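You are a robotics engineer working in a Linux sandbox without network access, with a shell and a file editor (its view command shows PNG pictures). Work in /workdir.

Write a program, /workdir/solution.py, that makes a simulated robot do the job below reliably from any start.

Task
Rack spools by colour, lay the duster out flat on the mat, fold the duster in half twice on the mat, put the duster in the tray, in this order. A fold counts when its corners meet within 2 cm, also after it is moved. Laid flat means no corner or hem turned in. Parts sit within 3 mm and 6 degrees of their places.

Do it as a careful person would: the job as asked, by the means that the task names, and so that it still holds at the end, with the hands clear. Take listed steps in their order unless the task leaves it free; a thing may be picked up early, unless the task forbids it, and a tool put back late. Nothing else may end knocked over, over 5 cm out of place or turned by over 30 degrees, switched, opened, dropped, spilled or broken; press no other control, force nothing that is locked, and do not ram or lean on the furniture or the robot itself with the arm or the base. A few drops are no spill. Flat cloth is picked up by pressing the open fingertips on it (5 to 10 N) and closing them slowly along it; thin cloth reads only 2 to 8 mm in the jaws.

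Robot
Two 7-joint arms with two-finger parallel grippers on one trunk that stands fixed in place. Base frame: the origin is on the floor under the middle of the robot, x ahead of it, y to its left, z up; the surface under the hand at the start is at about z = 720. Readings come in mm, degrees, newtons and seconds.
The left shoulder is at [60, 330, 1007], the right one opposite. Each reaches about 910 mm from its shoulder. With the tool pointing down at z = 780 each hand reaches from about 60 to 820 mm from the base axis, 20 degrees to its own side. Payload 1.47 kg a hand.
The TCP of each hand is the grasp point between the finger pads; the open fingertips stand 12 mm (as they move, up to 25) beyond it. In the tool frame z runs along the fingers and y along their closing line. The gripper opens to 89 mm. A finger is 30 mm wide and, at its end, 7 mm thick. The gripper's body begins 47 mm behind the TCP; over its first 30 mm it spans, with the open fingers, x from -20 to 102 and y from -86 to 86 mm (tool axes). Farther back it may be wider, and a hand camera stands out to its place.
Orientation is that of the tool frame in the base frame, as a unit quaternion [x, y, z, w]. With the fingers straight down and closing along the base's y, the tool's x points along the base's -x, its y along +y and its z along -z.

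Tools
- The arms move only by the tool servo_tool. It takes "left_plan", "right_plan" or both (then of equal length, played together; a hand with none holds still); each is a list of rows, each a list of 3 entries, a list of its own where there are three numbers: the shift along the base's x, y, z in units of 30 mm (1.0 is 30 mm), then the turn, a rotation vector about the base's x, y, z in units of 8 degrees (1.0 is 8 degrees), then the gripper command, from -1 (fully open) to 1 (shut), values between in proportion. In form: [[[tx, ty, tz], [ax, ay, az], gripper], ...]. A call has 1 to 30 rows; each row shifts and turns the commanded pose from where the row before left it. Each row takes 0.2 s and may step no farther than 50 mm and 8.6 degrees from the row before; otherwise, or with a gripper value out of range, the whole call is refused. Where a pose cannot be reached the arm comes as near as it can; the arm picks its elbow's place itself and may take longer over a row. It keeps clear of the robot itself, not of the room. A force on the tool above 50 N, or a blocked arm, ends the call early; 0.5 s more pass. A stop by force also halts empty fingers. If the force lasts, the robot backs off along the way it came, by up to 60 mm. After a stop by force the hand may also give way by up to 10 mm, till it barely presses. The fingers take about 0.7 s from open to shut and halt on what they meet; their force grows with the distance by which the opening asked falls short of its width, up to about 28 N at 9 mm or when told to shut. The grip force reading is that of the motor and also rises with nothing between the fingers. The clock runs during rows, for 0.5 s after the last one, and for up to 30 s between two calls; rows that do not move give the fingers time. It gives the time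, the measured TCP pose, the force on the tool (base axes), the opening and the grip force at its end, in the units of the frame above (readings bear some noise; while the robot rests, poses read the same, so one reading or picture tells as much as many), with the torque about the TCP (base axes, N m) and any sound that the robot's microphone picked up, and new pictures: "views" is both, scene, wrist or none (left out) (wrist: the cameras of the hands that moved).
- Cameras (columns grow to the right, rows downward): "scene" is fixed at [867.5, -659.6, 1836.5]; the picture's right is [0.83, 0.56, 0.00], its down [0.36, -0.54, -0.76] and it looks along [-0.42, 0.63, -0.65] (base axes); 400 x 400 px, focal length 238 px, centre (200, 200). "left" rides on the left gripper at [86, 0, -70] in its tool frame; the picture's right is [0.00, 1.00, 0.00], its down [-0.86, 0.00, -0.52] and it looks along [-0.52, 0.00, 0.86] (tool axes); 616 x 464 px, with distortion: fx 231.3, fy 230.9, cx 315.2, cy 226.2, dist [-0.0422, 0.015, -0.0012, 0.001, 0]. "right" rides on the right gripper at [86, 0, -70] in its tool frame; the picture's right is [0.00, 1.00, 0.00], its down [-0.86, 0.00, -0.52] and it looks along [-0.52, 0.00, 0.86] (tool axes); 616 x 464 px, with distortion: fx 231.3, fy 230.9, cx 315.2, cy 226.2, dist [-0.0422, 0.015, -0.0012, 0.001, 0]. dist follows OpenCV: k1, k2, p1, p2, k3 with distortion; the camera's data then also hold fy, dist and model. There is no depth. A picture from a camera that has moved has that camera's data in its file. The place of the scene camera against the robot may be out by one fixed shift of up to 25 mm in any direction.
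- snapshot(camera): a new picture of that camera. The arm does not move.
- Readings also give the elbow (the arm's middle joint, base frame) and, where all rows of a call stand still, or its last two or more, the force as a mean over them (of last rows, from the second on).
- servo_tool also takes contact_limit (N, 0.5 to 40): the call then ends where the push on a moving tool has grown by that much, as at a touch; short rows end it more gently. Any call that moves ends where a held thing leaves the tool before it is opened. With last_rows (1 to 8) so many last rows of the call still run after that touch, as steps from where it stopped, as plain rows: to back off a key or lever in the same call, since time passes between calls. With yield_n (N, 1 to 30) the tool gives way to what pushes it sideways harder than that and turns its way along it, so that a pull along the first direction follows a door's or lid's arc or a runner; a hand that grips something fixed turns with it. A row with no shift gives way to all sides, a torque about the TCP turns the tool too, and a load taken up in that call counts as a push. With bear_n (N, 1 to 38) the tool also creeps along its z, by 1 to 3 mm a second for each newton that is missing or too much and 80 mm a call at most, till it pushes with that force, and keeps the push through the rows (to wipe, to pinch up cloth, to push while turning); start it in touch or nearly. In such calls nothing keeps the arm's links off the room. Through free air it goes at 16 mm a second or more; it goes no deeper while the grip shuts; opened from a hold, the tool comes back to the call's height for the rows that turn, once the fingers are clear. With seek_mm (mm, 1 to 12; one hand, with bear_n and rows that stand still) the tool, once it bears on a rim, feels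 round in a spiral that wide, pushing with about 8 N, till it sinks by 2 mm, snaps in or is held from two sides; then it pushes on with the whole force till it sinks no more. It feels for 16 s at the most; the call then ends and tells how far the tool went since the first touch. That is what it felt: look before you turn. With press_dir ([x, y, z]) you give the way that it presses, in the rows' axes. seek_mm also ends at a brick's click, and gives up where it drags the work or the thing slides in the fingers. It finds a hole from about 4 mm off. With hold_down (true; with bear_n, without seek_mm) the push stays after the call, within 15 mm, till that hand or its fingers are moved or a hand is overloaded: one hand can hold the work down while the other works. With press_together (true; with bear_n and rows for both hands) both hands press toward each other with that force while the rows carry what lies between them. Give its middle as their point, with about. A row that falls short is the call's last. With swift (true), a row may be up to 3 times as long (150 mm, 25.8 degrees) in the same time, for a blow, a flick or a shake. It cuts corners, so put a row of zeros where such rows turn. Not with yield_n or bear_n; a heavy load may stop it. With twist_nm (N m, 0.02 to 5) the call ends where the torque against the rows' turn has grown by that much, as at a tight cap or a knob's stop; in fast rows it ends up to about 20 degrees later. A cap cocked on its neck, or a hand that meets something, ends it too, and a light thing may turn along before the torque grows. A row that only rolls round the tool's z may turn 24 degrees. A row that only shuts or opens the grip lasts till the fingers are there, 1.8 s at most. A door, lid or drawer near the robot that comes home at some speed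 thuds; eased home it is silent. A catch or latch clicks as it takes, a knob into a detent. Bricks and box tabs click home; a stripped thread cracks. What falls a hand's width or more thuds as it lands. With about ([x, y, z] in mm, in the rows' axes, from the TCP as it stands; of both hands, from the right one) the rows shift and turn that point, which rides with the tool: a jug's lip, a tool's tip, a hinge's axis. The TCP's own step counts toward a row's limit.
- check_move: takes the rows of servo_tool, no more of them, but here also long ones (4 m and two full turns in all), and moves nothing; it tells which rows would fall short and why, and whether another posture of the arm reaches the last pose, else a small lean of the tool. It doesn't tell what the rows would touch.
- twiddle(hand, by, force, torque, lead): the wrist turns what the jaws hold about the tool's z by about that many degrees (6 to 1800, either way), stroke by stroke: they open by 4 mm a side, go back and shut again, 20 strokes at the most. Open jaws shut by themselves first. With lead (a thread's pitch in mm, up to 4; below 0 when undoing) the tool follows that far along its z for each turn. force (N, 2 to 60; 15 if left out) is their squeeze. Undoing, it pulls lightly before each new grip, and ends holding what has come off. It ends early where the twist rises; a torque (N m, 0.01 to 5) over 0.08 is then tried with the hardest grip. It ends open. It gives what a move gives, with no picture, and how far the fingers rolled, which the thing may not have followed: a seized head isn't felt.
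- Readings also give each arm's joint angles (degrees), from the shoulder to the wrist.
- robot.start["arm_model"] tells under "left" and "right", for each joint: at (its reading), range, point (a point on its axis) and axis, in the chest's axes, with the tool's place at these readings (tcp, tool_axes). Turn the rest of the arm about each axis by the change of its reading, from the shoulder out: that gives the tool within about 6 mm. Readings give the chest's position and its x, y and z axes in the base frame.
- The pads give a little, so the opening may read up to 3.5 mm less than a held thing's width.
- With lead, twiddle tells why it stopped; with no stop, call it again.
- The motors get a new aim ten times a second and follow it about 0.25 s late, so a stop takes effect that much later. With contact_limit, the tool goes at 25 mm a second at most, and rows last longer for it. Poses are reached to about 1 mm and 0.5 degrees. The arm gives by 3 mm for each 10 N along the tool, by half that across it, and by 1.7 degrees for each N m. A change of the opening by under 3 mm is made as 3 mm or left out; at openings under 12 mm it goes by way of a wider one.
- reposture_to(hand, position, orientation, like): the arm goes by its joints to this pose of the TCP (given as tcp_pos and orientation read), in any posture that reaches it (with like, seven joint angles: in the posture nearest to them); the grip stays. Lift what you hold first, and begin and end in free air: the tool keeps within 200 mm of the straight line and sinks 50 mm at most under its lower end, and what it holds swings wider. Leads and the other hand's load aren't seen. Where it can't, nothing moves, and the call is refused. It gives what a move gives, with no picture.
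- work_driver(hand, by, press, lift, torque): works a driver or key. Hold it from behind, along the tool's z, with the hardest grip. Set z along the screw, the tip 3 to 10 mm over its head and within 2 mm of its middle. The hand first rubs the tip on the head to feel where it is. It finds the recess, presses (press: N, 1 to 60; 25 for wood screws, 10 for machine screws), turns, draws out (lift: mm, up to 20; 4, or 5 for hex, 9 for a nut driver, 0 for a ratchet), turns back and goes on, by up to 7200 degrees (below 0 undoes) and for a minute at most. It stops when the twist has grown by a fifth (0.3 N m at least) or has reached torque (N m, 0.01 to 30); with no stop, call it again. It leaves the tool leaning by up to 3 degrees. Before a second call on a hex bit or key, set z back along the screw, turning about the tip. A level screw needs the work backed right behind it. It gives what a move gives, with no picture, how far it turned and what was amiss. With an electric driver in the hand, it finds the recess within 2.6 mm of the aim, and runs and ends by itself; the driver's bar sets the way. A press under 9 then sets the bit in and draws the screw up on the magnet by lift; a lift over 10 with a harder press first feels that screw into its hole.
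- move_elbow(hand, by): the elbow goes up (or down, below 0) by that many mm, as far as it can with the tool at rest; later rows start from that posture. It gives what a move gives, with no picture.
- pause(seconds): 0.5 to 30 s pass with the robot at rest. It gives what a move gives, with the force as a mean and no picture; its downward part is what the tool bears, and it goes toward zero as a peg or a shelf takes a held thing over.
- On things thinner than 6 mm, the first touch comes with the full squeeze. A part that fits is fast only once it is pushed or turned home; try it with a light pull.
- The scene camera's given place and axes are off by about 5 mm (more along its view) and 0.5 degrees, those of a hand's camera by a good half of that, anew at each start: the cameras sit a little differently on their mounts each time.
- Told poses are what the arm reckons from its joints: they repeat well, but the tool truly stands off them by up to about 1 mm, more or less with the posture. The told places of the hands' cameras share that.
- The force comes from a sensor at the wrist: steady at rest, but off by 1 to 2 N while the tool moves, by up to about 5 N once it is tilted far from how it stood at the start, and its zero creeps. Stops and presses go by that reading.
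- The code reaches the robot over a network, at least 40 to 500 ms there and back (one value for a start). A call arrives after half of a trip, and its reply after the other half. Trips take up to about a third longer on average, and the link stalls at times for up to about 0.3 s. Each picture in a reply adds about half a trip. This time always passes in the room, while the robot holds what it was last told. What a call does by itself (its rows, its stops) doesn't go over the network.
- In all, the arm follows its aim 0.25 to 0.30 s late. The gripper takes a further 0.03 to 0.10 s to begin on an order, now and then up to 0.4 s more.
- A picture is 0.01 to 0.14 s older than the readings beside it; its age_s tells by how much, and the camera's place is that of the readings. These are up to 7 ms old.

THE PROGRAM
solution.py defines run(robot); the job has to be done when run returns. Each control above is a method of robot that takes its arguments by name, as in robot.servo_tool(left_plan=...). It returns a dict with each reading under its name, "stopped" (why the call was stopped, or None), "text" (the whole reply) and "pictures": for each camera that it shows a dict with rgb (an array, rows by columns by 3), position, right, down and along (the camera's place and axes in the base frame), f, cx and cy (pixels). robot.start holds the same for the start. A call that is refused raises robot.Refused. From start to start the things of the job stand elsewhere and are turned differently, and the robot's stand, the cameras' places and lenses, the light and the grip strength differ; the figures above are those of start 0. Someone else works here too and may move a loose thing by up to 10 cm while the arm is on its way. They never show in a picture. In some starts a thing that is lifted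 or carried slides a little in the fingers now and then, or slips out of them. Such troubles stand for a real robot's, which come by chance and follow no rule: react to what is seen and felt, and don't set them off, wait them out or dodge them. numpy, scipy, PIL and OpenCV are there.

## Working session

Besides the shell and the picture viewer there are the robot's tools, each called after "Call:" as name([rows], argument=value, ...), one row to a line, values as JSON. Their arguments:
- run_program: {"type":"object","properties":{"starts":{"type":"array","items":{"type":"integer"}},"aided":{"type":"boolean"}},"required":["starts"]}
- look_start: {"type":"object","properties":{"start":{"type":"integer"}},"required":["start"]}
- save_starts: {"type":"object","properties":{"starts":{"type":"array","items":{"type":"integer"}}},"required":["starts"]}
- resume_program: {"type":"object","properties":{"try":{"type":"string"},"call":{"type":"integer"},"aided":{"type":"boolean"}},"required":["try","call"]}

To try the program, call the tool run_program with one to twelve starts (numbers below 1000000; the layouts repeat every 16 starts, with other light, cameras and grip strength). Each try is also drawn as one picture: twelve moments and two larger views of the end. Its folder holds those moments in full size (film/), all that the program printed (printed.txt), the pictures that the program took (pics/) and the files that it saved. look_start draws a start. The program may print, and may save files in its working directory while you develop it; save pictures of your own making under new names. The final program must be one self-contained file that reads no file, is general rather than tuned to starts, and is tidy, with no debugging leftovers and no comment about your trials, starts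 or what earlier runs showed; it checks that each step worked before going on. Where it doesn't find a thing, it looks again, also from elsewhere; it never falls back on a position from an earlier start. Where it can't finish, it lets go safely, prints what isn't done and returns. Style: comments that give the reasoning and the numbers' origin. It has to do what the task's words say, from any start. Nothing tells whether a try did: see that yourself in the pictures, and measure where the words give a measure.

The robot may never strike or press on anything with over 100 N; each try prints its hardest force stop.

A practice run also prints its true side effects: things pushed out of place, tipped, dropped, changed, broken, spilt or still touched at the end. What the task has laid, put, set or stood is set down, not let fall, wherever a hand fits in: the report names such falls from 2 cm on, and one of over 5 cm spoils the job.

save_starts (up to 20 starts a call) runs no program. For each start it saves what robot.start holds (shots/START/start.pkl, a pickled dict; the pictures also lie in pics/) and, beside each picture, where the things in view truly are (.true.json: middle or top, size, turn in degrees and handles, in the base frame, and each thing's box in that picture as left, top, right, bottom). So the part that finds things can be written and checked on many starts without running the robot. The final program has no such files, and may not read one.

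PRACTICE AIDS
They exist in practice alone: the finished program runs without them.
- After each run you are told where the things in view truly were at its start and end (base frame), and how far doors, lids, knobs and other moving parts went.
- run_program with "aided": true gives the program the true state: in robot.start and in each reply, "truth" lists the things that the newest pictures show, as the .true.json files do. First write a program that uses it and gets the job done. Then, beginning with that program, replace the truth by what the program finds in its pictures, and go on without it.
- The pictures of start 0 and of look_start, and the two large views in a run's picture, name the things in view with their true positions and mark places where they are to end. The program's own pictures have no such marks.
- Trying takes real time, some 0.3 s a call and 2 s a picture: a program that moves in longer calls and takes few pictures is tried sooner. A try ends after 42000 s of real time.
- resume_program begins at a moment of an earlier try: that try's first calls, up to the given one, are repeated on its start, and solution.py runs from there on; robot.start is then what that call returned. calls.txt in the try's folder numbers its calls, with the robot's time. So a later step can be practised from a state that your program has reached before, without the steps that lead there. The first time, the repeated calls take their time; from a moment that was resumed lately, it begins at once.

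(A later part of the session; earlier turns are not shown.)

```bash
cd /workdir && cat src/c_cloth.py
```

```text
# The duster's hems, long and short, as the cameras see them when it lies flat.
HEMS = np.array([291.0, 273.0])


class Duster:
    def __init__(self, arms, mat):
        self.arms, self.mat = arms, V(*mat[:2])
        self.tray, self.hems, self.folded = None, HEMS, False

    def held(self, h):
        return self.arms.asked[h] == 0 and 1.5 < self.arms.gap(h) < 14

    def rise(self, *hands):
        arms = self.arms
        low = [h for h in hands if arms.pos(h)[2] < 825]
        if low:
            arms.move({h: dict(z=835, lean=lean_for(h, V(*arms.pos(h)[:2], 835), base=arms.yaw_lean(h)[1], limit=638)) for h in low})

    def survey(self, tag=""):
        self.rise(L, R)
        views = look_from(self.arms, {h: (*(self.mat + V(-45, 130 * SIDE[h])), 1070, 25 * SIDE[h]) for h in HANDS})
        o = Outline(views, self.mat)
        say_cloth("LOOK " + tag, o)  # dev
        return o

    def pinch_aim(self, h, xy, z, yaw, w):
        """Both fingertips must bear, so the hand leans only square to their closing line: to reach, or to lift its camera off the rack."""
        lean = lean_for(h, V(*xy, 750), along=direction(yaw), limit=634)
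        leans = [lean - direction(yaw) * more for more in (0, 10, 20)]
        return tips_at(xy, z, yaw, next((a for a in leans if self.arms.room(**tips_at(xy, MAT_Z, yaw, a, w)) > 8), lean), w)

    def can_pinch(self, h, xy, yaw, w):
        """Within reach, with room for the hand and no finger on the tray's rim."""
        aim = self.pinch_aim(h, xy, MAT_Z, yaw, w)
        fingers = from_tray(self.tray, [xy + direction(yaw) * a + direction(yaw + 90) * b for a in (-15, 15) for b in (-w / 2 - 8, 0, w / 2 + 8)])
        return (yaw_room(h, yaw, xy) > 5 and -40 < aim["lean"] @ direction(yaw) < 19 and (fingers.max() < 102 or fingers.min() > 118)
                and self.arms.room(**aim) > 3 and all(stretch_of(h, aim["p"] + V(0, 0, up), aim["lean"]) < 644 for up in (0, 60)))

    def pinch_yaw(self, h, xy, best, w, slack=24):
        """The yaw nearest to the best one at which the hand can pinch here; None if there is none."""
        yaws = (wind(h, best + off, xy) for off in sorted(range(-slack, slack + 1, 12), key=abs))
        return next((yaw for yaw in yaws if self.can_pinch(h, xy, yaw, w)), None)

    def nip(self, spots, w):
        """spots: hand -> (xy, yaw). Presses the open fingertips on the cloth and shuts them slowly. Gives the hands that caught none."""
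        arms = self.arms
        def aims(height):
            return {h: self.pinch_aim(h, xy, MAT_Z + height, yaw, w) for h, (xy, yaw) in spots.items()}
        still = {h: {} for h in spots}
        if any(arms.pos(h)[2] > 800 for h in spots):
            arms.travel(aims(85))
        else:
            arms.move({h: dict(d=V(0, 0, 15)) for h in spots}, {h: dict(w=w) for h in spots}, may_stop=True)
        arms.move(aims(26))
        arms.move(aims(2), step=5, contact_limit=12, may_stop=True)
        for _ in range(3):
            arms.move(still | {"rows": 3}, bear_n=7)
            arms.move(still, {h: dict(w=min(arms.asked[h], 18)) for h in spots} | {"rows": 3}, {h: dict(w=0) for h in spots}, bear_n=7, may_stop=True)
            if all(arms.gap(h) < 14 for h in spots):
                break
        say(f"pinch w{w}", spots)  # dev
        return [h for h in spots if not self.held(h)]

    def pinch(self, h, xy, best_yaw, w, onward, slack=24):
        """After a miss, tries again a little farther on and wider. Gives the yaw."""
        for k in range(3):
            spot, wide = xy + onward * k, min(w + 5 * k, 84)
            yaw = self.pinch_yaw(h, spot, best_yaw, wide, slack)
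            if yaw is None:
                raise Trouble("the hand can't get at the duster")
            if not self.nip({h: (spot, yaw)}, wide):
                return yaw
        raise Trouble("the fingers found no cloth")

    def carry(self, *legs, **options):
        hands = [h for h in HANDS if any(h in leg for leg in legs) and self.held(h)]
        self.arms.move(*legs, **options)
        if any(self.arms.gap(h) < 0.8 for h in hands):
            raise Trouble("the duster slipped")

    def hold_at(self, h, xy, height, yaw, w=0):
        """The aim for the fingertips at this height over the mat, leaning only as far as the reach needs."""
        return tips_at(xy, MAT_Z + height, yaw, lean_for(h, V(*xy, MAT_Z + height + 26)), w)

    def let_go(self, *hands):
        self.arms.move({h: dict(w=40) for h in hands}, {h: {} for h in hands},
                       {h: dict(d=V(0, 0, 40 * (self.arms.pos(h)[2] < 900))) for h in hands} | {"step": 15}, may_stop=True)
        self.rise(*hands)

    @staticmethod
    def arc(length):
        """(run, height) points that lay a hanging length down so that its end trails and nothing piles up."""
        return [(length * (np.sin(a) + 0.06 * a), 5 + length * np.cos(a) * (1 - 0.25 * np.sin(2 * a))) for a in np.radians(np.arange(0, 91, 15))]

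    def tauten(self, most, back):
        """Draws the hands apart until the cloth pulls, then gives some slack again."""
        arms = self.arms
        u = unit((arms.tips(L) - arms.tips(R)) * [1, 1, 0])
        self.carry({h: dict(d=u * SIDE[h] * most / 2) for h in HANDS} | {"step": 2.5}, contact_limit=2.5, may_stop=True)
        say("taut", HANDS)  # dev
        self.carry({h: dict(d=-u * SIDE[h] * back / 2) for h in HANDS})
        return norm((arms.tips(L) - arms.tips(R))[:2])

    def glance(self, h, tag=""):
        """The outline as one hand sees it while the other keeps hold."""
        self.rise(h)
        p = V(*(self.mat + V(-70, 70 * SIDE[h])), 1030)
        self.arms.travel({h: dict(p=p, yaw=0, lean=lean_for(h, p), w=OPEN)}, {h: {}, "rows": 2}, views="wrist")
        self.arms.tidy(h)
        o = Outline([self.arms.view(h)], self.mat)
        say_cloth(tag, o)  # dev
        return o

    def drag(self, strokes, force=3.0):
        """strokes: hand -> (from, to, yaw). Shut fingertips press lightly and take the top layer along; they slip once it is taut."""
        def aim(h, end, height):
            a, b, yaw = strokes[h]
            far = max((a, b), key=lambda q: norm(q - SHOULDER[h][:2]))
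            return tips_at((a, b)[end], MAT_Z + height, yaw, lean_for(h, V(*far, 750), limit=632), 0)
        self.arms.travel({h: aim(h, 0, 90) for h in strokes})
        self.arms.move({h: aim(h, 0, 25) for h in strokes})
        self.arms.move({h: aim(h, 0, 2) for h in strokes}, step=5, contact_limit=12, may_stop=True)
        self.arms.move({h: {} for h in strokes} | {"rows": 3}, bear_n=force)
        self.arms.move({h: dict(d=V(*(s[1] - s[0]), 0)) for h, s in strokes.items()}, step=5, bear_n=force, contact_limit=15, may_stop=True)
        say("drag", strokes)  # dev
        self.arms.move({h: dict(d=V(0, 0, 90)) for h in strokes})

    def park(self, h):
        self.rise(h)
        p = V(self.mat[0] - 120, SIDE[h] * max(SIDE[h] * self.mat[1] + 400, 250), 1000)
        self.arms.travel({h: dict(p=p, yaw=90 * SIDE[h], lean=(0, 0), w=OPEN)})
        self.arms.tidy(h)

    def search(self):
        """Finds the duster anywhere on the bench, and gives its outline from straight above."""
        self.park(R)
        self.rise(L)
        try:
            self.tray = find_tray(self.arms, self.mat)
        except Trouble:
            if self.tray is None:
                raise
        for place in ((-60, 180), (-60, -50), (-60, 400), (80, 120)):
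            try:
                o = Outline([look_down(self.arms, self.mat + place, 1100)], self.mat, TABLE_Z + 2)
                for back, z in ((0, 930), (40, 1030), (80, 1110))[int(o.area > 30000):]:
                    o = Outline([look_down(self.arms, o.centre - V(0, back), z)], self.mat, TABLE_Z + 2)
                    if o.whole:
                        break
                say_cloth("found", o)  # dev
                return o
            except Trouble:
                pass
        raise Trouble("the duster is not in sight")

    def corner_yaw(self, tip, inward):
        """The left hand's yaw for a pinch that closes across this corner; None if it can't get there."""
        return self.pinch_yaw(L, tip + inward * 21, heading(inward), 50)

    def take_tip(self, tip, inward):
        self.pinch(L, tip + inward * 21, heading(inward), 40, inward * 6)

    def take_hold(self, o):
        """The left hand takes a corner or, where none lies free, the top layer. True if it is a corner."""
        tip, inward = o.best_corner(lambda c: 500 * (self.corner_yaw(c, o.wedge(c, 26)[0]) is None))
        say(f"corner {tip.round()} out {heading(-inward):.0f}")  # dev
        if not self.folded and self.corner_yaw(tip, inward) is not None:
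            self.take_tip(*self.draw_out(tip, inward))
            return True
        tip = o.corners()[0]
        inward = unit(o.centre - tip)
        self.pinch(L, tip + inward * 50 if self.folded else o.centre, heading(inward), 56, inward * 8, 180)
        self.folded = False
        return False

    def draw_out(self, tip, inward):
        """Slides a corner clear of the heap, so that the pinch takes no other layer with it. Gives the corner anew."""
        end = tip - inward * 45
        if from_tray(self.tray, end) < 135 or not all(end - self.mat > (-215, -160)) or end[0] > self.mat[0] + 200:
            return tip, inward
        self.drag({L: (tip + inward * 14, end, self.corner_yaw(tip, inward))})
        o = Outline([look_down(self.arms, tip, 930)], self.mat, TABLE_Z + 2)
        tip = o.sharpen(max(o.rim, key=lambda c: -c @ inward - 0.3 * norm(c - end)))
        return tip, o.wedge(tip, 26)[0]

    def shake(self, hands, *ways):
        """Shakes out the folds that lock each other in the hanging cloth: quick jerks, then swings at its own pace of 0.8 s."""
        jerks, swings = (70, -140, 140, -140, 140, -140, 70), (70, -70, -70, 70) * 3
        steps = [way * s for way in ways for s in jerks] + [ways[0] * s for s in swings]
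        self.carry(*[{h: dict(d=V(*d, 0)) for h in hands} for d in steps], step=149, swift=True)
        self.carry({h: {} for h in hands} | {"rows": 8})

    def trail(self):
        """Hangs the duster from the left hand and trails it over the mat; gives the far tip, which then is a corner, and the way in."""
        arms, mat = self.arms, self.mat
        hang = V(470, mat[1] + 20)
        lean = lean_for(L, V(*hang + (70, -70), MAT_Z + 456))
        self.carry({L: dict(d=V(0, 0, 48)), "step": 20}, {L: self.hold_at(L, arms.tips(L)[:2] * 0.6 + hang * 0.4, 300, arms.yaw_lean(L)[0])},
                   {L: tips_at(hang, MAT_Z + 430, 270, lean, 0)})
        self.shake([L], V(1, 0), V(0, 1))
        start = mat + V(-70, -100)
        self.carry({L: self.hold_at(L, start, 400, 270)}, *[{L: self.hold_at(L, start + V(0, run), height, 270)} for run, height in self.arc(350)], step=30)
        o = self.glance(R, "trail")
        held = arms.tips(L)[:2]
        tip = max(o.polygon, key=lambda c: norm(c - held) - 0.3 * max(o.wedge(c, 25)[1], 100))
        say(f"tip {tip.round()} angle {o.wedge(tip)[1]:.0f} length {norm(tip - held):.0f}")  # dev
        return tip, o.wedge(tip)[0]

    def double(self, o):
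        """Takes two opposite corners, draws them apart and lays the duster down as a triangle; the left hand keeps hold."""
        arms, mat = self.arms, self.mat
        trusted, least = self.take_hold(o), 378

        def both(x, height):
            return {h: self.hold_at(h, mat + V(x, 35 + SIDE[h] * span / 2), height, 270 if h == L else -90) for h in HANDS}
        for _ in range(6):
            self.park(R)
            tip, inward = self.trail()
            if not trusted or norm(tip - arms.tips(L)[:2]) < 300:
                self.let_go(L)
                self.park(R)
                self.take_tip(tip, inward)
                trusted = True
                continue
            self.pinch(R, tip + inward * 22, heading(-inward), 56, inward * 8)
            span = norm((arms.tips(L) - arms.tips(R))[:2]) - 15
            self.carry({h: dict(d=V(0, -SIDE[h] * 7, 40)) for h in HANDS} | {"step": 20}, both(min(520 - mat[0], 0), 250), step=30)
            span = self.tauten(max(400 - span, 20), 25)
            say(f"span {span + 25:.0f}")  # dev
            self.shake(HANDS, V(1, 0))
            if span + 25 > least:
                self.carry(both(80, 240), *[both(80 - run, height) for run, height in self.arc(195)], step=30)
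                self.let_go(R)
                return
            self.let_go(R)
            trusted, least = False, least - 20
        raise Trouble("the duster stays bunched")

    def take_across(self, tip, inward):
        """The right hand pinches a corner with its fingers closing along the diagonal."""
        self.pinch(R, tip + inward * 41, heading(perp(inward)), 48, inward * 4)

    def take_apex(self):
        """Two corners lie at the triangle's apex: swings the upper one aside about the held corner and pinches it."""
        first = self.glance(R, "triangle")
        apex = first.rim[np.argmax(first.rim[:, 0])]
        hem = unit(apex - self.arms.tips(L)[:2])
        spot = apex - hem * 90 - perp(hem) * 45
        for k in range(3):
            self.drag({R: (spot, spot + perp(hem) * (60 if k == 0 else 45), 0)})
            o = self.glance(R, "drawn")
            tip = o.sharpen(o.rim[np.argmax(o.rim @ (perp(hem) + 0.5 * hem))])
            clear = np.linalg.norm(first.rim - tip, axis=1).min()
            say(f"advance {clear:.0f}")  # dev
            if clear > 50 - 12 * k:
                return self.take_across(tip, o.wedge(tip)[0])
        raise Trouble("the upper corner does not come free")

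    def spread(self):
        """Lifts the duster by the two neighbouring corners that the hands hold, and lays it out away from the robot."""
        arms, mat = self.arms, self.mat
        grip, edge = arms.tips(L)[:2], (arms.tips(L) - arms.tips(R))[:2]
        span, turn = norm(edge) - 10, 87 - heading(edge)
        yaw = {h: arms.yaw_lean(h)[0] for h in HANDS}

        def both(xy, height, part, up):
            across = direction(87 - turn * (1 - part))
            at = {L: xy, R: xy - across * span}
            base = {L: -perp(across) * min(60 * up, np.degrees(np.arcsin(np.clip((xy[0] - 215) / 273, 0, 1)))), R: across * 45 * up}
            yaws = {L: yaw[L] + turn * part, R: yaw[R] + turn * part + 45 * up}
            z = {L: MAT_Z + height, R: MAT_Z + height - 25 * up}
            return {h: tips_at(at[h], z[h], yaws[h], lean_for(h, V(*at[h], z[h] + 26), base=base[h]), 0) for h in HANDS}
        hang, start = V(510, mat[1] + 146), mat + V(-157, 146)
        self.carry(both(grip, 60, 0, 0.1) | {"step": 20}, both((grip + hang) / 2, 200, 0.5, 0.6), both(hang, 320, 1, 1), step=30)
        span = self.tauten(max(280 - span, 20), 10)
        self.shake(HANDS, V(1, 0))
        arms.call("snapshot", camera="scene"); say_cloth("hanging")  # dev
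        self.carry(both(start, 290, 1, 1), {h: {} for h in HANDS} | {"rows": 4})
        legs = []
        for run, height in ((0, 262), (22, 225), (80, 190), (150, 155), (215, 112), (265, 62), (295, 15)):
            up = height / 270
            legs.append(both(start + V(run, 0), height, 1, up) | {R: both(start + V(run * 0.92, 0), max(height, 50), 1, up)[R]})
        self.carry(*legs, step=30)
        self.carry({L: dict(z=arms.pos(L)[2] - 12), R: dict(d=V(-22, 22, -45)), "step": 9})
        self.unpinch({L: V(0, 0, 0), R: V(36, -36, 0)}, 5)

    def take_far_corners(self, o):
        right, left = o.corners()[1:3]
        self.take_tip(left, o.wedge(left)[0])
        self.take_across(right, o.wedge(right)[0])

    def unpinch(self, shifts, force):
        """Opens the fingers while they press down, so that they draw the pinched ridge flat again. shifts: hand -> its way meanwhile."""
        arms = self.arms
        arms.move({h: {} for h in shifts} | {"rows": 3}, bear_n=force)
        say("bear", shifts)  # dev
        arms.move({h: dict(w=36, d=d * 0.35 + V(0, 0, -2.2)) for h, d in shifts.items()} | {"rows": 4},
                  {h: dict(w=50, d=d * 0.65 + V(0, 0, -2.3)) for h, d in shifts.items()} | {"rows": 3, "step": 6}, may_stop=True)
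        say("unpinch", shifts)  # dev
        arms.move({h: dict(d=V(0, 0, 90)) for h in shifts}, may_stop=True)

    def free(self, point, inward):
        """Lifts a turned corner or hem by the cloth behind it, so that it falls open, and sets it down again trailing."""
        h = L if inward[1] < 0 else R
        self.park(OTHER[h])
        spot = point + inward * 70
        yaw = self.pinch(h, spot, min(heading(inward) + V(90, -90), key=lambda a: direction(a) @ V(1, 1.5 * -SIDE[h])), 56, inward * 5)
        hang = spot - inward * 45
        self.carry({h: self.hold_at(h, spot, 40, yaw)}, {h: self.hold_at(h, hang, 135, yaw)}, step=20)
        self.shake([h], inward * 0.4)
        self.carry(*[{h: self.hold_at(h, hang + inward * run, height, yaw)} for run, height in self.arc(100)], step=20)
        self.let_go(h)

    def smooth(self):
        """Strokes the corners outward until the duster lies flat in the mat's middle. Gives its corners."""
        done, before = [], np.inf
        for k in range(14):
            o = self.survey(f"smooth {k}")
            q, dent, where = o.frame()
            sides = np.linalg.norm(q - np.roll(q, -1, 0), axis=1)
            hems = HEMS if sides[0] + sides[2] > sides[1] + sides[3] else HEMS[::-1]
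            home = self.mat + V(0, 164 - hems[1] / 2) + SQUARE * (hems / 2 + 2)
            off = home.mean(0) - o.centre
            placed = abs(q - self.mat).max() < 178 and q[:, 1].min() > self.mat[1] - 150
            fault = max(dent, (np.tile(hems, 2) - sides).max() / 2)
            say(f"sides {sides.round()} dent {dent:.0f} at {(where - o.centre).round()} off {off.round()} fault {fault:.1f}")  # dev
            if placed and fault < 5:
                self.hems = hems
                return q
            if o.area < 0.55 * HEMS.prod() or k == 13:
                break
            tips = o.corners()
            turn = heading(V(np.sum(SQUARE * hems * tips), np.sum((SQUARE * hems)[:, ::-1] * (-1, 1) * tips)))
            axes = np.array([direction(turn), direction(turn + 90)])
            moves = (np.maximum(hems / 2 + 4 - SQUARE * ((tips - tips.mean(0)) @ axes.T), 0) * SQUARE) @ axes
            pair = max(((0, 2), (1, 3)), key=lambda p: sum(norm(moves[i]) for i in p) * (0.5 if [p] == done[-1:] else 1))
            nearest = np.linalg.norm(tips - where, axis=1).argmin()
            if (norm(off) > 45 or (not placed and fault < 5)) and set(done[-2:]) != {(0, 3), (1, 2)}:
                pair, moves = next(p for p in ((0, 3), (1, 2))[::1 if off[0] < 0 else -1] if [p] != done[-1:]), home - tips
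            elif dent > max(0.7 * before, 5) and any(nearest in p for p in done[-2:]) and () not in done[-2:]:
                say(f"* free{nearest}")  # dev
                self.free(where, unit(o.centre - where))
                done.append(())
                continue
            say(f"pair {pair}")  # dev
            done.append(pair)
            before, strokes = dent, {}
            for h, i in zip((R, L), pair):
                inward = o.wedge(tips[i], 26)[0]
                spot = tips[i] + inward * 10
                strokes[h] = spot, self.mat + np.clip(spot + moves[i] - self.mat, (-170, -160), 170), wind(h, heading(inward) + (90 if i % 2 else -90), spot)
            self.drag(strokes)
        raise Trouble("the duster does not come flat")

    def sweep_off(self, h, way):
        """Lets go of a crease and slides off it, so that the fingers take no cloth up with them."""
        xy, yaw = self.arms.tips(h)[:2] + way * 35, self.arms.yaw_lean(h)[0]
        self.arms.move({h: dict(w=30)}, {h: {}}, *[{h: self.hold_at(h, xy, height, yaw, 30)} for height in (8, 88)], step=15, may_stop=True)

    def take_middles(self, q):
        """Pinches the middles of the side hems. A miss may have dragged the hem, so that hand looks again."""
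        missed, across = HANDS, perp(unit(q[1] - q[0] + q[2] - q[3]))
        for k in range(3):
            spots = {}
            for h in missed:
                if k:
                    self.let_go(h)
                near, far = (self.glance(h, "missed").corners() if k else q)[[3, 2] if h == L else [0, 1]]
                xy = (near + far) / 2 - across * SIDE[h] * 14
                spots[h] = xy, wind(h, heading(across * SIDE[h]), xy)
            missed = self.nip(spots, 56 + 3 * k)
            if not missed:
                return
        raise Trouble("the fingers do not catch a hem")

    def fold_once(self, q):
        arms = self.arms
        self.take_middles(q)
        self.folded = True
        half = self.hems[0] / 2 + 2.5
        span = norm((arms.tips(L) - arms.tips(R))[:2])

        def both(run, height):
            return {h: self.hold_at(h, self.mat + V(run - 170, 33 + SIDE[h] * span / 2), height, 90 * SIDE[h]) for h in HANDS}
        self.carry({h: dict(d=V(0, 0, 50)) for h in HANDS}, {h: self.hold_at(h, arms.tips(h)[:2], half + 5, arms.yaw_lean(h)[0]) for h in HANDS},
                   both(0, half + 5), {h: {} for h in HANDS} | {"rows": 5}, step=20)
        angles = np.radians(np.arange(15, 91, 15))
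        self.carry(*[both((half - 23) * np.sin(a) + 25 * a, 8 + (half - 23) * np.cos(a)) for a in angles], step=20)
        self.sweep_off(R, V(1, 0))
        o = self.glance(R, "fold 1")
        q = o.corners()
        depth = np.ptp(o.rim[abs(o.rim[:, 1] - q[0][1] - 45) < 25] @ perp(unit(q[3] - q[0])))
        say(f"width {norm(q[3] - q[0]):.0f} depth {depth:.0f} right {norm(q[1] - q[0]):.0f}")  # dev
        if abs(norm(q[3] - q[0]) - self.hems[1]) > 15 or abs(depth - half) > 9:
            raise Trouble("the first fold is askew")
        return q[0], q[3]

    def fold_again(self, right, left):
        arms = self.arms
        v = unit(left - right)
        u = -perp(v)
        grip, yaw = arms.tips(L)[:2], arms.yaw_lean(L)[0]
        radius = (grip - (left + right) / 2) @ v + 2.5
        turn = []
        for deg in range(15, 181, 15):
            c, s = direction(deg)
            xy = grip + v * radius * (c - 1) + u * (5 * deg / 180 - radius * s * np.cos(np.radians(25)))
            turn.append({L: self.hold_at(L, xy, 8 + radius * s * np.sin(np.radians(25)), yaw + deg)})
        self.park(R)
        self.carry(*turn, step=20, turn=6)
        self.sweep_off(L, u)

    def packet(self, xy):
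        """Looks at the twice folded duster about this spot. Gives its outline, if its four corners lie together."""
        self.rise(L)
        o = Outline([look_down(self.arms, xy, 950)], self.mat, MAT_Z + 4)
        if norm(o.centre - xy) > 45:
            o = Outline([look_down(self.arms, o.centre, 950)], self.mat, MAT_Z + 4)
        say_cloth(f"packet {o.area / (HEMS.prod() / 4):.2f}", o)  # dev
        if not 0.86 < o.area / (HEMS.prod() / 4) < 1.14:
            raise Trouble("the duster is not folded in four")
        short, size = o.layers()
        over = size - self.hems[::-1] / 2
        say(f"layers {short} over {over.round(1)}")  # dev
        if norm(short) > 16.5 or not -3 < over[0] < 7 or over[1] > 11.5:
            raise Trouble("the corners do not meet")
        return o

    def pat(self, xy, yaw):
        """Presses a tip down that the pinch has left curled up."""
        self.arms.travel({L: self.pinch_aim(L, xy, MAT_Z + 70, yaw, 0)})
        self.arms.move({L: self.pinch_aim(L, xy, MAT_Z + 10, yaw, 0)}, step=10)
        self.arms.move({L: {}, "rows": 8}, bear_n=8)
        self.arms.move({L: dict(d=V(0, 0, 90))})

    def stow(self):
        arms = self.arms
        xy = self.mat + V(-80, -35)
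        for _ in range(3):
            self.tray = find_tray(arms, self.mat)
            o = self.packet(xy)
            if from_tray(self.tray, o.rim).max() < 106:
                return
            q = o.corners()
            way, diagonal = unit(q[2] - q[0]), norm(q[2] - q[0])
            spot = q[2] - way * 22
            yaw = self.pinch(L, spot, heading(-way), 84, -way * 2, 0)
            trailing = unit(unit(self.tray[:2] - o.centre) + 0.2 * way)
            goal = self.tray[:2] + trailing * (diagonal / 2 - 22)
            run = norm(goal - spot)
            try:
                self.carry(*[{L: self.pinch_aim(L, goal + (spot - goal) * min(left / run, 1), MAT_Z + height, yaw, 0)}
                             for left, height in ((run - 20, 45), (70, 45), (20, 22), (0, 5))], step=15)
            except Trouble:
                xy = arms.tips(L)[:2] - trailing * 80
                self.let_go(L)
                continue
            self.let_go(L)
            xy = self.tray[:2]
            q = Outline([look_down(arms, xy, 950)], self.mat, MAT_Z + 4).corners()
            say_cloth("packet released")  # dev
            for spot in (goal, q[0] + unit(q[2] - q[0]) * 14):
                if self.can_pinch(L, spot, yaw, 0):
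                    self.pat(spot, yaw)
        raise Trouble("the duster does not go into the tray")

    def put_aside(self):
        """After trouble: lowers what the hands still hold onto the mat, and lets go."""
        arms = self.arms
        high = [h for h in HANDS if self.held(h) and arms.tips(h)[2] > MAT_Z + 25]
        try:
            if high:
                arms.move({h: self.hold_at(h, self.mat + V(-50, 20 + 120 * SIDE[h]), 15, arms.yaw_lean(h)[0]) for h in high}, step=20, may_stop=True)
        except Trouble:
            pass
        for h in HANDS:
            try:
                if arms.pos(h)[2] < 825 or arms.asked[h] == 0:
                    self.let_go(h)
            except Trouble:
                pass

    def fold_and_stow(self, attempts=10):
        """True once the duster is seen folded in the tray. After any trouble it starts anew from how the duster then lies."""
        relaid = False
        for _ in range(attempts):
            try:
                o = self.search()
                relaid = not relaid and not self.folded and o.area > 0.8 * HEMS.prod()
                if relaid:
                    say("* relay")  # dev
                    self.take_far_corners(o)
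                else:
                    self.double(o)
                    self.take_apex()
                self.spread()
                q = self.smooth()
                say("FLAT")  # dev
                self.fold_again(*self.fold_once(q))
                self.stow()
                return True
            except Trouble as trouble:
                say("TROUBLE " + str(trouble), HANDS)  # dev
                self.put_aside()
        return False
```

```bash
cd /workdir && cat src/c_bench.py src/z_dev.py src/r1.py src/r3.py; cat dev/sm.py; cat dev/top.py; cat dev/res2.sh
```

```text
RIM_Z = MAT_Z - 1.5


def blueness(rgb):
    c = rgb.astype(np.float32) + 4
    return (c[..., 2] - c[..., 0]) / c.sum(-1)


def rough_mat(views):
    """The big blue square on the table: x, y, turn and half side, good to some millimetres. None if it isn't seen whole."""
    plan = Plan((600, 0), (400, 700), MAT_Z, 3.0)
    mask = np.zeros(plan.xy.shape[:2], bool)
    for view in views:
        rgb, clear = plan.draw(view)
        blue = cv2.GaussianBlur(blueness(rgb), (0, 0), 1.0)
        mask |= clear & (blue > np.median(blue[clear]) + 0.08) & (rgb[..., 1] > rgb[..., 0])
    mask = cv2.morphologyEx(mask.astype(np.uint8), cv2.MORPH_OPEN, np.ones((9, 9)))
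    for rim in sorted(cv2.findContours(mask, cv2.RETR_EXTERNAL, cv2.CHAIN_APPROX_NONE)[0], key=cv2.contourArea, reverse=True):
        centre, size, turn = cv2.minAreaRect(plan.mm(rim[:, 0]).astype(np.float32))
        if 300 < min(size) and max(size) < 1.1 * min(size) and 9 * cv2.contourArea(rim) > 0.7 * size[0] * size[1]:
            return V(*centre, (turn + 45) % 90 - 45, np.mean(size) / 2)
    return None


def mat_edges(view, mat):
    """Pixels on the mat's four sides, with the side's number. Mat and table differ most in red."""
    across = np.arange(-14, 14.1, 0.5)
    found = []
    for side in range(4):
        out = direction(mat[2] + 90 * side)
        xy = mat[:2] + np.arange(15 - mat[3], mat[3] - 14, 10)[:, None, None] * perp(out) + (mat[3] + across)[:, None] * out
        rgb, clear = view.sample(level(xy, RIM_Z))
        red = cv2.blur(rgb[..., 0].astype(np.float32), (3, 1))
        for i in np.flatnonzero(clear.all(1)):
            k = 8 + np.argmax(red[i, 12:-4] - red[i, 4:-12])
            inner, outer = rgb[i, k - 8:k - 5].mean(0), rgb[i, k + 6:k + 9].mean(0)
            if outer[0] > 1.4 * inner[0] and blueness(inner) > blueness(outer) + 0.08 and yellowness(outer) < 0.2:
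                share = np.clip((red[i, k - 6:k + 7] - inner[0]) / (outer[0] - inner[0]), 0, 1)
                found.append((*view.pixels(level(xy[i, k] + out * 0.5 * (6.5 - share.sum()), RIM_Z)), side))
    return np.array(found).reshape(-1, 3)


def fit_mounts(shots, mat):
    """The two cameras' mounts and the mat that make its sides fall together in all pictures. shots: (hand, picture)."""
    edges = [mat_edges(View(pic), mat) for _, pic in shots]

    def misses(q):
        out = [q[:12] / np.tile([3, 3, 3, 0.4, 0.4, 0.4], 2)]
        for (h, pic), e in zip(shots, edges):
            if len(e):
                xy = View(pic, q[:12].reshape(2, 6)[HANDS.index(h)]).on_plane(e[:, :2], RIM_Z)[:, :2]
                out.append(np.sum((xy - q[12:14]) * direction(q[14] + 90 * e[:, 2]).T, 1) - q[15])
        return np.concatenate(out)
    fit = least_squares(misses, np.r_[np.zeros(12), mat], loss="soft_l1", f_scale=0.7, diff_step=1e-4)
    miss = abs(fit.fun[12:])
    log("calibration", np.round(fit.x, 2).tolist(), [len(e) for e in edges], np.percentile(miss, [50, 90]).round(2))  # dev
    if len(miss) < 200 or np.median(miss) > 1.0:
        raise Trouble("the mat's sides do not agree between the pictures")
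    return dict(zip(HANDS, fit.x[:12].reshape(2, 6))), fit.x[12:]


def look_from(arms, places):
    """places: hand -> (x, y, z, yaw). The still rows let the arm come to rest, as a picture is older than its pose."""
    aims = {}
    for h, (*p, yaw) in places.items():
        room = np.clip((yaw - azimuth(h, p)) * SIDE[h], 20, 340)
        aims[h] = dict(p=V(*p), yaw=azimuth(h, p) + room * SIDE[h], lean=lean_for(h, p), w=OPEN)
    arms.travel(aims, {h: {} for h in aims} | {"rows": 4}, views="wrist")
    for h in places:
        if places[h][2] > 990:
            arms.tidy(h)
    return [arms.view(h) for h in places]


def find_mat(arms):
    """Finds the mat and, from its sides as seen from three ways and heights, how the hand cameras truly sit."""
    for x, y in ((480, 0), (520, 200), (520, -200)):
        mat = rough_mat(look_from(arms, {h: (x, y + 200 * SIDE[h], 1130, 0) for h in HANDS}))
        if mat is not None:
            break
    else:
        raise Trouble("no mat is in sight")
    shots = [(h, arms.pictures[h]) for h in HANDS]
    for ahead, aside, z, yaw in ((10, 160, 1000, 170), (-30, 130, 880, 270)):
        look_from(arms, {h: (mat[0] + ahead, mat[1] + aside * SIDE[h], z, yaw * SIDE[h]) for h in HANDS})
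        shots += [(h, arms.pictures[h]) for h in HANDS]
    arms.mount, mat = fit_mounts(shots, mat)
    return mat


TRAY_SIDE, TRAY_RIM_Z = 225.0, 742.0


def tray_in(view, mat):
    """The red square in this picture, drawn at the height of its rim: x, y and turn. None if it isn't seen whole."""
    plan = Plan(mat[:2] + V(50, 250), (330, 450), TRAY_RIM_Z, 1.5)
    rgb, clear = plan.draw(view)
    c = cv2.GaussianBlur(rgb, (0, 0), 1.0).astype(np.float32) + 4
    red = clear & (c[..., 0] - c[..., 1] > 0.28 * c.sum(-1))
    for rim in cv2.findContours(red.astype(np.uint8), cv2.RETR_EXTERNAL, cv2.CHAIN_APPROX_NONE)[0]:
        centre, size, turn = cv2.minAreaRect(plan.mm(rim[:, 0]).astype(np.float32))
        if max(abs(V(*size) - TRAY_SIDE)) < 25:
            return V(*centre, (turn + 45) % 90 - 45)
    return None


def look_down(arms, xy, z):
    """The left camera's picture of this spot from nearly straight above."""
    return look_from(arms, {L: (xy[0], xy[1] + 30, z, 90)})[0]


def find_tray(arms, mat):
    """From straight above only the rim shows in the tray's outline, so a first sight from anywhere is followed by one from there."""
    for place in ((60, 300), (0, 150), (0, 450), (100, 0)):
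        tray = tray_in(look_down(arms, mat[:2] + place, 1080), mat)
        if tray is not None and (tray := tray_in(look_down(arms, tray, 980), mat)) is not None:
            say(f"tray {tray.round(1)}")  # dev
            return tray
    raise Trouble("the tray is not in sight")


def from_tray(tray, xy):
    """How far points lie from the tray's middle along its sides, whichever way is farther; 105 mm is its inner wall."""
    d = np.asarray(xy, float) - tray[:2]
    return np.maximum(abs(d @ direction(tray[2])), abs(d @ direction(tray[2] + 90)))


# ---- development hooks
import json, time
_T0 = time.time()
_state = dict(n=0, truth=None, arms=None)


def log(*a):
    with open("log.txt", "a") as f:
        print(*a, file=f)


def _save(name, p, truth):
    open("p" + name + ".png", "wb").write(cv2.imencode(".png", np.asarray(p["rgb"])[:, :, ::-1])[1].tobytes())
    d = {k: (v.tolist() if hasattr(v, "tolist") else v) for k, v in p.items() if k != "rgb"}
    d["truth"] = truth
    d["mount"] = _state["arms"].mount.get(name.split("_")[1], np.zeros(6)).tolist()
    d["tag"] = _state.get("tag", "")
    json.dump(d, open("p" + name + ".json", "w"))


_call = Arms.call


def _traced(self, name, **kw):
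    r = _call(self, name, **kw)
    _state["n"] += 1
    _state["arms"] = self
    if r.get("pictures"):
        _state["truth"] = r.get("truth")
        for c, p in r["pictures"].items():
            _save(f"{_state['n'] + 1:03d}_{c}", p, r.get("truth"))
    if name not in ("snapshot", "check_move"):
        extra = [l for l in r["text"].split("\n") if not l.startswith(("left_", "right_", "chest", "t:", "left joints", "right joints", "stops so far"))]
        if extra and extra[0] != "taken":
            log("   !", _state["n"] + 1, " ".join(extra)[:300])
    return r


Arms.call = _traced


def truth(name, src=None):
    return [x for x in (src or _state["truth"] or []) if x["name"] == name]


def say(tag, hands=()):
    a = _state["arms"]
    s = f"[{_state['n'] + 1} t={a.last['t']:.0f}] {tag}"
    for h in hands:
        y, l = a.yaw_lean(h)
        s += f" | {h[0]} {np.round(a.pos(h)).astype(int).tolist()} y{y:.0f} l{l[0]:.0f},{l[1]:.0f} F{a.last[h + '_ft_force']} g{a.gap(h)}"
    log(s)


def say_cloth(tag, o=None):
    d = truth("duster")
    s = f"{tag}" + (f" area {o.area / 1000:.1f}" if o is not None else "")
    if d:
        d = d[0]
        s += f" open {d['lies_open']} top {d['top_z']:.0f} " + str([[int(v) for v in c] for c in d["own_corners"]]).replace(" ", "")
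    say(s)


def say_spool(tag):
    a = _state["arms"]
    s = tag
    for t in (_state["truth"] or []):
        if t["name"] == "spool" and "centre" in t and norm(V(*t["centre"]) - a.pos(R)) < 45:
            s += f" true {(V(*t['centre']) - a.pos(R)).round(1)} tilt {t.get('tilt')}"
    say(s + f" g{a.gap(R)}")


def run(robot):
    arms = Arms(robot)
    _state["arms"] = arms
    mat = find_mat(arms)
    cloth = Duster(arms, mat)
    cloth.park(L)
    spools = Spools(arms, mat)
    say(f"SPOOLS {spools.rack_all()}")
    arms.rack = [spools.pegs[i][0] + V(0, 0, SPOOL_H) for i in (0, -1)]
    log("rack", [c.round(1).tolist() for c in arms.rack])
    say(f"DUSTER {cloth.fold_and_stow(4)}")
    cloth.park(L)


def run(robot):
    arms = Arms(robot)
    _state["arms"] = arms
    mat = find_mat(arms)
    cloth = Duster(arms, mat)
    arms.rack = [V(mat[0] + dx, mat[1] - 230, 790) for dx in (-150, 160)]
    for attempt in range(4):
        try:
            o = cloth.search()
            if o.area > 0.8 * HEMS.prod():
                say("* relay")
                cloth.take_far_corners(o)
            else:
                cloth.double(o)
                cloth.take_apex()
            cloth.spread()
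            cloth.smooth()
            say("FLAT")
        except Trouble as trouble:
            say("TROUBLE " + str(trouble), HANDS)
            cloth.put_aside()
        if _state["n"] > 170:
            break
import sys,re,glob
# compact log: sm.py RUN [starts]
r=sys.argv[1]; ds=[f'runs/{r}_start{s}' for s in sys.argv[2:]] or sorted(glob.glob(f'runs/{r}_start*'),key=lambda d:int(d.split('start')[-1]))
for d in ds:
    out=f"== {d.split('start')[-1]}:"
    for l in open(d+'/log.txt'):
        m=re.match(r'\[(\d+) t=\d+\] (.*)',l)
        if not m:
            if l.startswith('   !') and 'changed by as much' not in l: out+=' !'+re.sub(r'\s+',' ',l[4:])[:60].strip()
            if l.startswith('   ~'): out+=' ~'+' '.join(l.split()[2:6]).replace('right','R').replace('left','L')
            continue
        n,t=m.groups(); op=re.search(r'open ([\d.]+)',t); op=op.group(1).lstrip('0') if op else ''
        if t.startswith('found'): out+=f'\n  @{n} {op}'
        elif t.startswith('tip'): out+=' len'+t.split('length ')[1]
        elif t.startswith('pinch'): out+=' g'+'/'.join(re.findall(r' g([\d.]+)',t))
        elif t.startswith('span'): out+=' '+t.replace(' ','')
        elif t.startswith('triangle'): out+=f' tri@{n}'
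        elif t.startswith('advance'): out+=' adv'+t.split()[1]
        elif t.startswith('LOOK'): out+=f' @{n}={op}'
        elif t.startswith('sides'): out+='/f'+str(round(float(t.split('fault ')[1])))
        elif t.startswith('pair'): out+=' p'+''.join(re.findall(r'\d',t))
        elif t.startswith('layers'): out+=' '+re.sub(r'\s+',' ',t[7:]).replace('. ',' ').replace('.]',']').replace('[ ','[').replace(' over ','')
        elif t.startswith('width'): out+='({}x{})'.format(*re.findall(r'\d+',t)[:2])
        elif t.startswith('roll'): out+=' roll'+t.split()[2]
        elif t.startswith('fold 1'): out+=f' F1@{n}'
        elif t.startswith('packet'):
            c=eval(t[t.index('[['):]) if '[[' in t else None
            import numpy as np
            out+=f' pk@{n}'+(f'={max(np.linalg.norm(np.subtract(a,b)) for a in c for b in c):.0f}' if c else '')
        elif t.startswith('TROUBLE'): out+=' X('+t[8:].split(' |')[0].replace('the ','')[:32]+')'
        elif t.startswith(('FLAT','DUSTER','SPOOLS','*')): out+=' '+t.split(' |')[0]
    print(out)
exec(open('/workdir/dev/off.py').read())
# top.py cols scale files : top views around the mat
cols,sc=int(sys.argv[1]),float(sys.argv[2])
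T=[]
for f in files(sys.argv[3:]):
    v=load(f); d=tr(v,'duster'); m=mat_of(os.path.dirname(f))
    pl=Plan(m+V(0,25),(230,245),724,sc); im=pl.draw(v)[0]
    s=os.path.dirname(f).split('start')[-1]+' '+os.path.basename(f)[1:4]
    if d:
        d=d[0]
        for i,c in enumerate(d['own_corners']): mark(im,pl,v.on_plane(v.pixels(c),724)[0],txt=f'{i}')
        s+=f" {d['lies_open']} t{d['top_z']-723:.0f}"
    cv2.putText(im,s,(3,im.shape[0]-6),0,.45,(255,255,255),1)
    T.append(im)
show(T,cols)
#!/bin/bash
# res2.sh RUN body.py : solution for resume_program on any start of that run (calibration picked by the lens)
cd /workdir
python3 - "$@" <<'P'
import sys,re,glob,json
r,body=sys.argv[1:3]; T={}
for d in glob.glob(f'runs/{r}_start*'):
    L=open(d+'/log.txt').read()
    c=eval(re.search(r'calibration (\[.*?\])',L).group(1)); t=[float(x) for x in re.search(r'\] tray \[(.*?)\]',L).group(1).split()]
    T[int(d.split('start')[-1])]=(c,t,json.load(open(sorted(glob.glob(d+'/p*_left.json'))[0]))['truth'])
def key(tr): return [x['centre'][:2] for x in tr if x['name']=='spool']
T=[(c,t,key(tr)) for c,t,tr in T.values()]
open('src/_res.py','w').write(f'''

def start_up(robot):
    arms = Arms(robot)
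    _state["arms"] = arms
    arms.call("snapshot", camera="scene")
    now = [x["centre"][:2] for x in truth("spool")]
    c, t, _ = min({T}, key=lambda e: np.median([min([norm(V(*a) - b) for a in now]) for b in e[2]] or [999]))
    q = V(*c)
    log("calibration", q.tolist())
    arms.mount = dict(zip(HANDS, q[:12].reshape(2, 6)))
    cloth = Duster(arms, q[12:])
    cloth.tray = V(*t)
    say(f"tray {{cloth.tray}}")
    return arms, cloth


def K(tag):
    _state["arms"].call("snapshot", camera="scene")
    d = truth("duster")[0]
    c = np.array(d["own_corners"])
    say(f"* {{tag}} {{np.linalg.norm(c[:, None] - c, axis=2).max():.0f}} top{{d['top_z'] - 723:.0f}} " + str((c - c[np.argmin(c[:, 2])]).round().astype(int).tolist()).replace(" ", ""))
'''+open(body).read())
P
./mk.sh _res.py
```

```bash
cd /workdir && python3 dev/sm.py 086 5 | cut -c1-600; grep -n -E "tidy|!|TROUBLE|pinch|span|taut" runs/086_start5/log.txt | cut -c1-260 | head -50; ls runs/086_start5 | head -5; head -5 runs/086_start5/calls.txt | cut -c1-300
```

```text
== 5:
  @9 .31 g2.0 len382 g2.5 span395 tri@41 adv64 g3.2 @66=.89/f52 p13 @73=.88/f53 * free1 g2.0 @86=.32/f124 X(duster does not come flat)
  @92 .32 g2.0 len346 g2.0 span399 tri@117 adv18 adv52 g2.8 !144 left hand out of reach, approached as far as the arm ca X(out of reach) !145 left hand out of reach, approached as far as the arm ca !146 left hand out of reach, approached as far as the arm ca !149 left hand out of reach, approached as far as the arm ca !150 left hand out of reach, approached as far as the arm ca !151 left hand out of reach, approached as far as the arm ca !152 left hand out of reach, approached as far as the arm ca !153 left hand out of reach, approached as far as the arm ca X(duster is not in sight) !155 left 
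6:[21 t=46] pinch w40 | l [525, 568, 746] y239 l0,0 F[0.3, 0.3, 6.4] g2.0
9:[32 t=82] pinch w56 | r [560, -1, 749] y-83 l0,0 F[-1.8, -0.6, 7.8] g2.5
10:   ! 34 stopped in row 12 (left hand): the force on the tool changed by as much as was asked; the commanded pose now lies on the row's line, as far along as the tool got
11:[34 t=88] taut | l [521, 306, 998] y270 l-0,0 F[0.4, -2.4, -0.2] g2.0 | r [520, -89, 995] y-90 l-0,-0 F[0.2, 2.5, -0.4] g2.5
12:[35 t=89] span 395
17:[53 t=135] pinch w48 | r [626, 157, 752] y-77 l-5,23 F[-3.1, -0.9, 6.9] g3.2
18:   ! 55 stopped in row 8 (left hand): the force on the tool changed by as much as was asked; the commanded pose now lies on the row's line, as far along as the tool got
19:[55 t=142] taut | l [488, 235, 1070] y216 l60,-3 F[0.9, -1.7, -0.3] g2.0 | r [499, -6, 1040] y-86 l3,45 F[0.4, 2.2, -0.3] g2.0
22:[64 t=165] unpinch | l [737, 220, 747] y216 l3,-0 F[-0.5, -0.5, 5.4] g48.5 | r [713, -5, 749] y-129 l5,6 F[-2.0, 3.3, 4.9] g49.2
30:[79 t=195] pinch w56 | r [677, 44, 750] y-126 l3,3 F[-0.2, 0.0, 7.1] g2.0
33:[86 t=213] TROUBLE the duster does not come flat | l [555, 205, 1070] y25 l0,-0 F[0.7, -0.1, 0.4] g88.8 | r [555, -55, 1070] y-25 l-0,0 F[0.3, 0.1, -0.4] g88.8
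37:[97 t=235] pinch w40 | l [760, 68, 750] y147 l9,-6 F[-1.2, 0.2, 7.0] g2.0
40:[108 t=273] pinch w56 | r [588, 39, 748] y-88 l0,0 F[-2.3, -0.3, 7.2] g2.0
41:   ! 110 stopped in row 19 (left hand): the force on the tool changed by as much as was asked; the commanded pose now lies on the row's line, as far along as the tool got
42:[110 t=281] taut | l [520, 308, 998] y270 l0,-0 F[0.3, -2.5, 0.0] g2.0 | r [519, -90, 993] y-90 l-0,-0 F[-0.1, 2.4, -0.1] g2.0
43:[111 t=282] span 399
45:   ! 122 stopped in row 11 (right hand): the force on the tool changed by as much as was asked; the commanded pose now lies on the row's line, as far along as the tool got
52:[136 t=337] pinch w48 | r [621, 133, 751] y-83 l-1,10 F[-3.3, -0.7, 7.1] g2.8
53:   ! 138 stopped in row 8 (left hand): the force on the tool changed by as much as was asked; the commanded pose now lies on the row's line, as far along as the tool got
54:[138 t=343] taut | l [488, 234, 1069] y223 l60,-3 F[0.6, -1.9, -0.2] g2.5 | r [498, -23, 1042] y-86 l2,45 F[0.6, 2.3, -0.3] g2.5
56:   ! 144 left hand out of reach, approached as far as the arm can: row 11 (row 11: joint 7 at its end (1 is at the shoulder); short by 18.0 mm and 2.0 degrees)
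57:[144 t=357] TROUBLE out of reach | l [609, 220, 888] y223 l30,-2 F[0.4, -0.7, 0.1] g2.0 | r [608, -18, 867] y-110 l1,21 F[0.3, 0.7, -0.5] g2.5
58:   ! 145 left hand out of reach, approached as far as the arm can: row 1 (row 1: joint 7 at its end (1 is at the shoulder); short by 17.0 mm and 4.0 degrees)
59:   ! 146 left hand out of reach, approached as far as the arm can: row 3 (row 3: joint 7 at its end (1 is at the shoulder); short by 9.0 mm and 0.0 degrees)
60:   ! 149 left hand out of reach, approached as far as the arm can: row 5 (row 5: joint 6 at its end (1 is at the shoulder); short by 7.0 mm and 3.0 degrees)
61:   ! 150 left hand out of reach, approached as far as the arm can: row 2 (row 2: joint 1, 6 at its end (1 is at the shoulder); short by 28.0 mm and 11.0 degrees)
62:   ! 151 left hand out of reach, approached as far as the arm can: row 1 (row 1: joint 3, 5, 6 at its end (1 is at the shoulder); short by 55.0 mm and 6.0 degrees)
63:   ! 152 left hand out of reach, approached as far as the arm can: row 1 (row 1: joint 1, 6 at its end (1 is at the shoulder); short by 12.0 mm and 1.0 degrees)
64:   ! 153 left hand out of reach, approached as far as the arm can: row 1 (row 1: joint 1, 6 at its end (1 is at the shoulder); short by 80.0 mm and 9.0 degrees)
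65:[153 t=371] TROUBLE the duster is not in sight | l [570, 339, 1064] y108 l5,-1 F[0.7, -0.2, 0.4] g88.8 | r [480, -325, 999] y-90 l-0,0 F[0.5, -0.1, -0.3] g88.5
66:   ! 155 left hand out of reach, approached as far as the arm can: row 1 (row 1: joint 1, 6 at its end (1 is at the shoulder); short by 55.0 mm and 9.0 degrees)
67:   ! 156 left hand out of reach, approached as far as the arm can: row 1 (row 1: joint 1, 6 at its end (1 is at the shoulder); short by 24.0 mm and 6.0 degrees)
68:   ! 157 left hand out of reach, approached as far as the arm can: row 1 (row 1: joint 1, 3, 5, 6 at its end (1 is at the shoulder); short by 58.0 mm and 3.0 degrees)
69:   ! 158 left hand out of reach, approached as far as the arm can: row 1 (row 1: joint 1, 6 at its end (1 is at the shoulder); short by 35.0 mm and 2.0 degrees)
70:   ! 159 left hand out of reach, approached as far as the arm can: row 1 (row 1: joint 1, 6 at its end (1 is at the shoulder); short by 80.0 mm and 5.0 degrees)
71:[159 t=377] TROUBLE the duster is not in sight | l [557, 328, 1075] y100 l4,-0 F[0.9, -0.3, 0.4] g88.8 | r [480, -326, 1000] y-90 l-0,0 F[0.4, -0.3, -0.5] g88.5
calls.txt
film
film.png
log.txt
p002_left.json
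1 1.1 s pause
2 3.1 s servo_tool
3 6.6 s servo_tool
4 9.4 s servo_tool
5 12.2 s servo_tool
```

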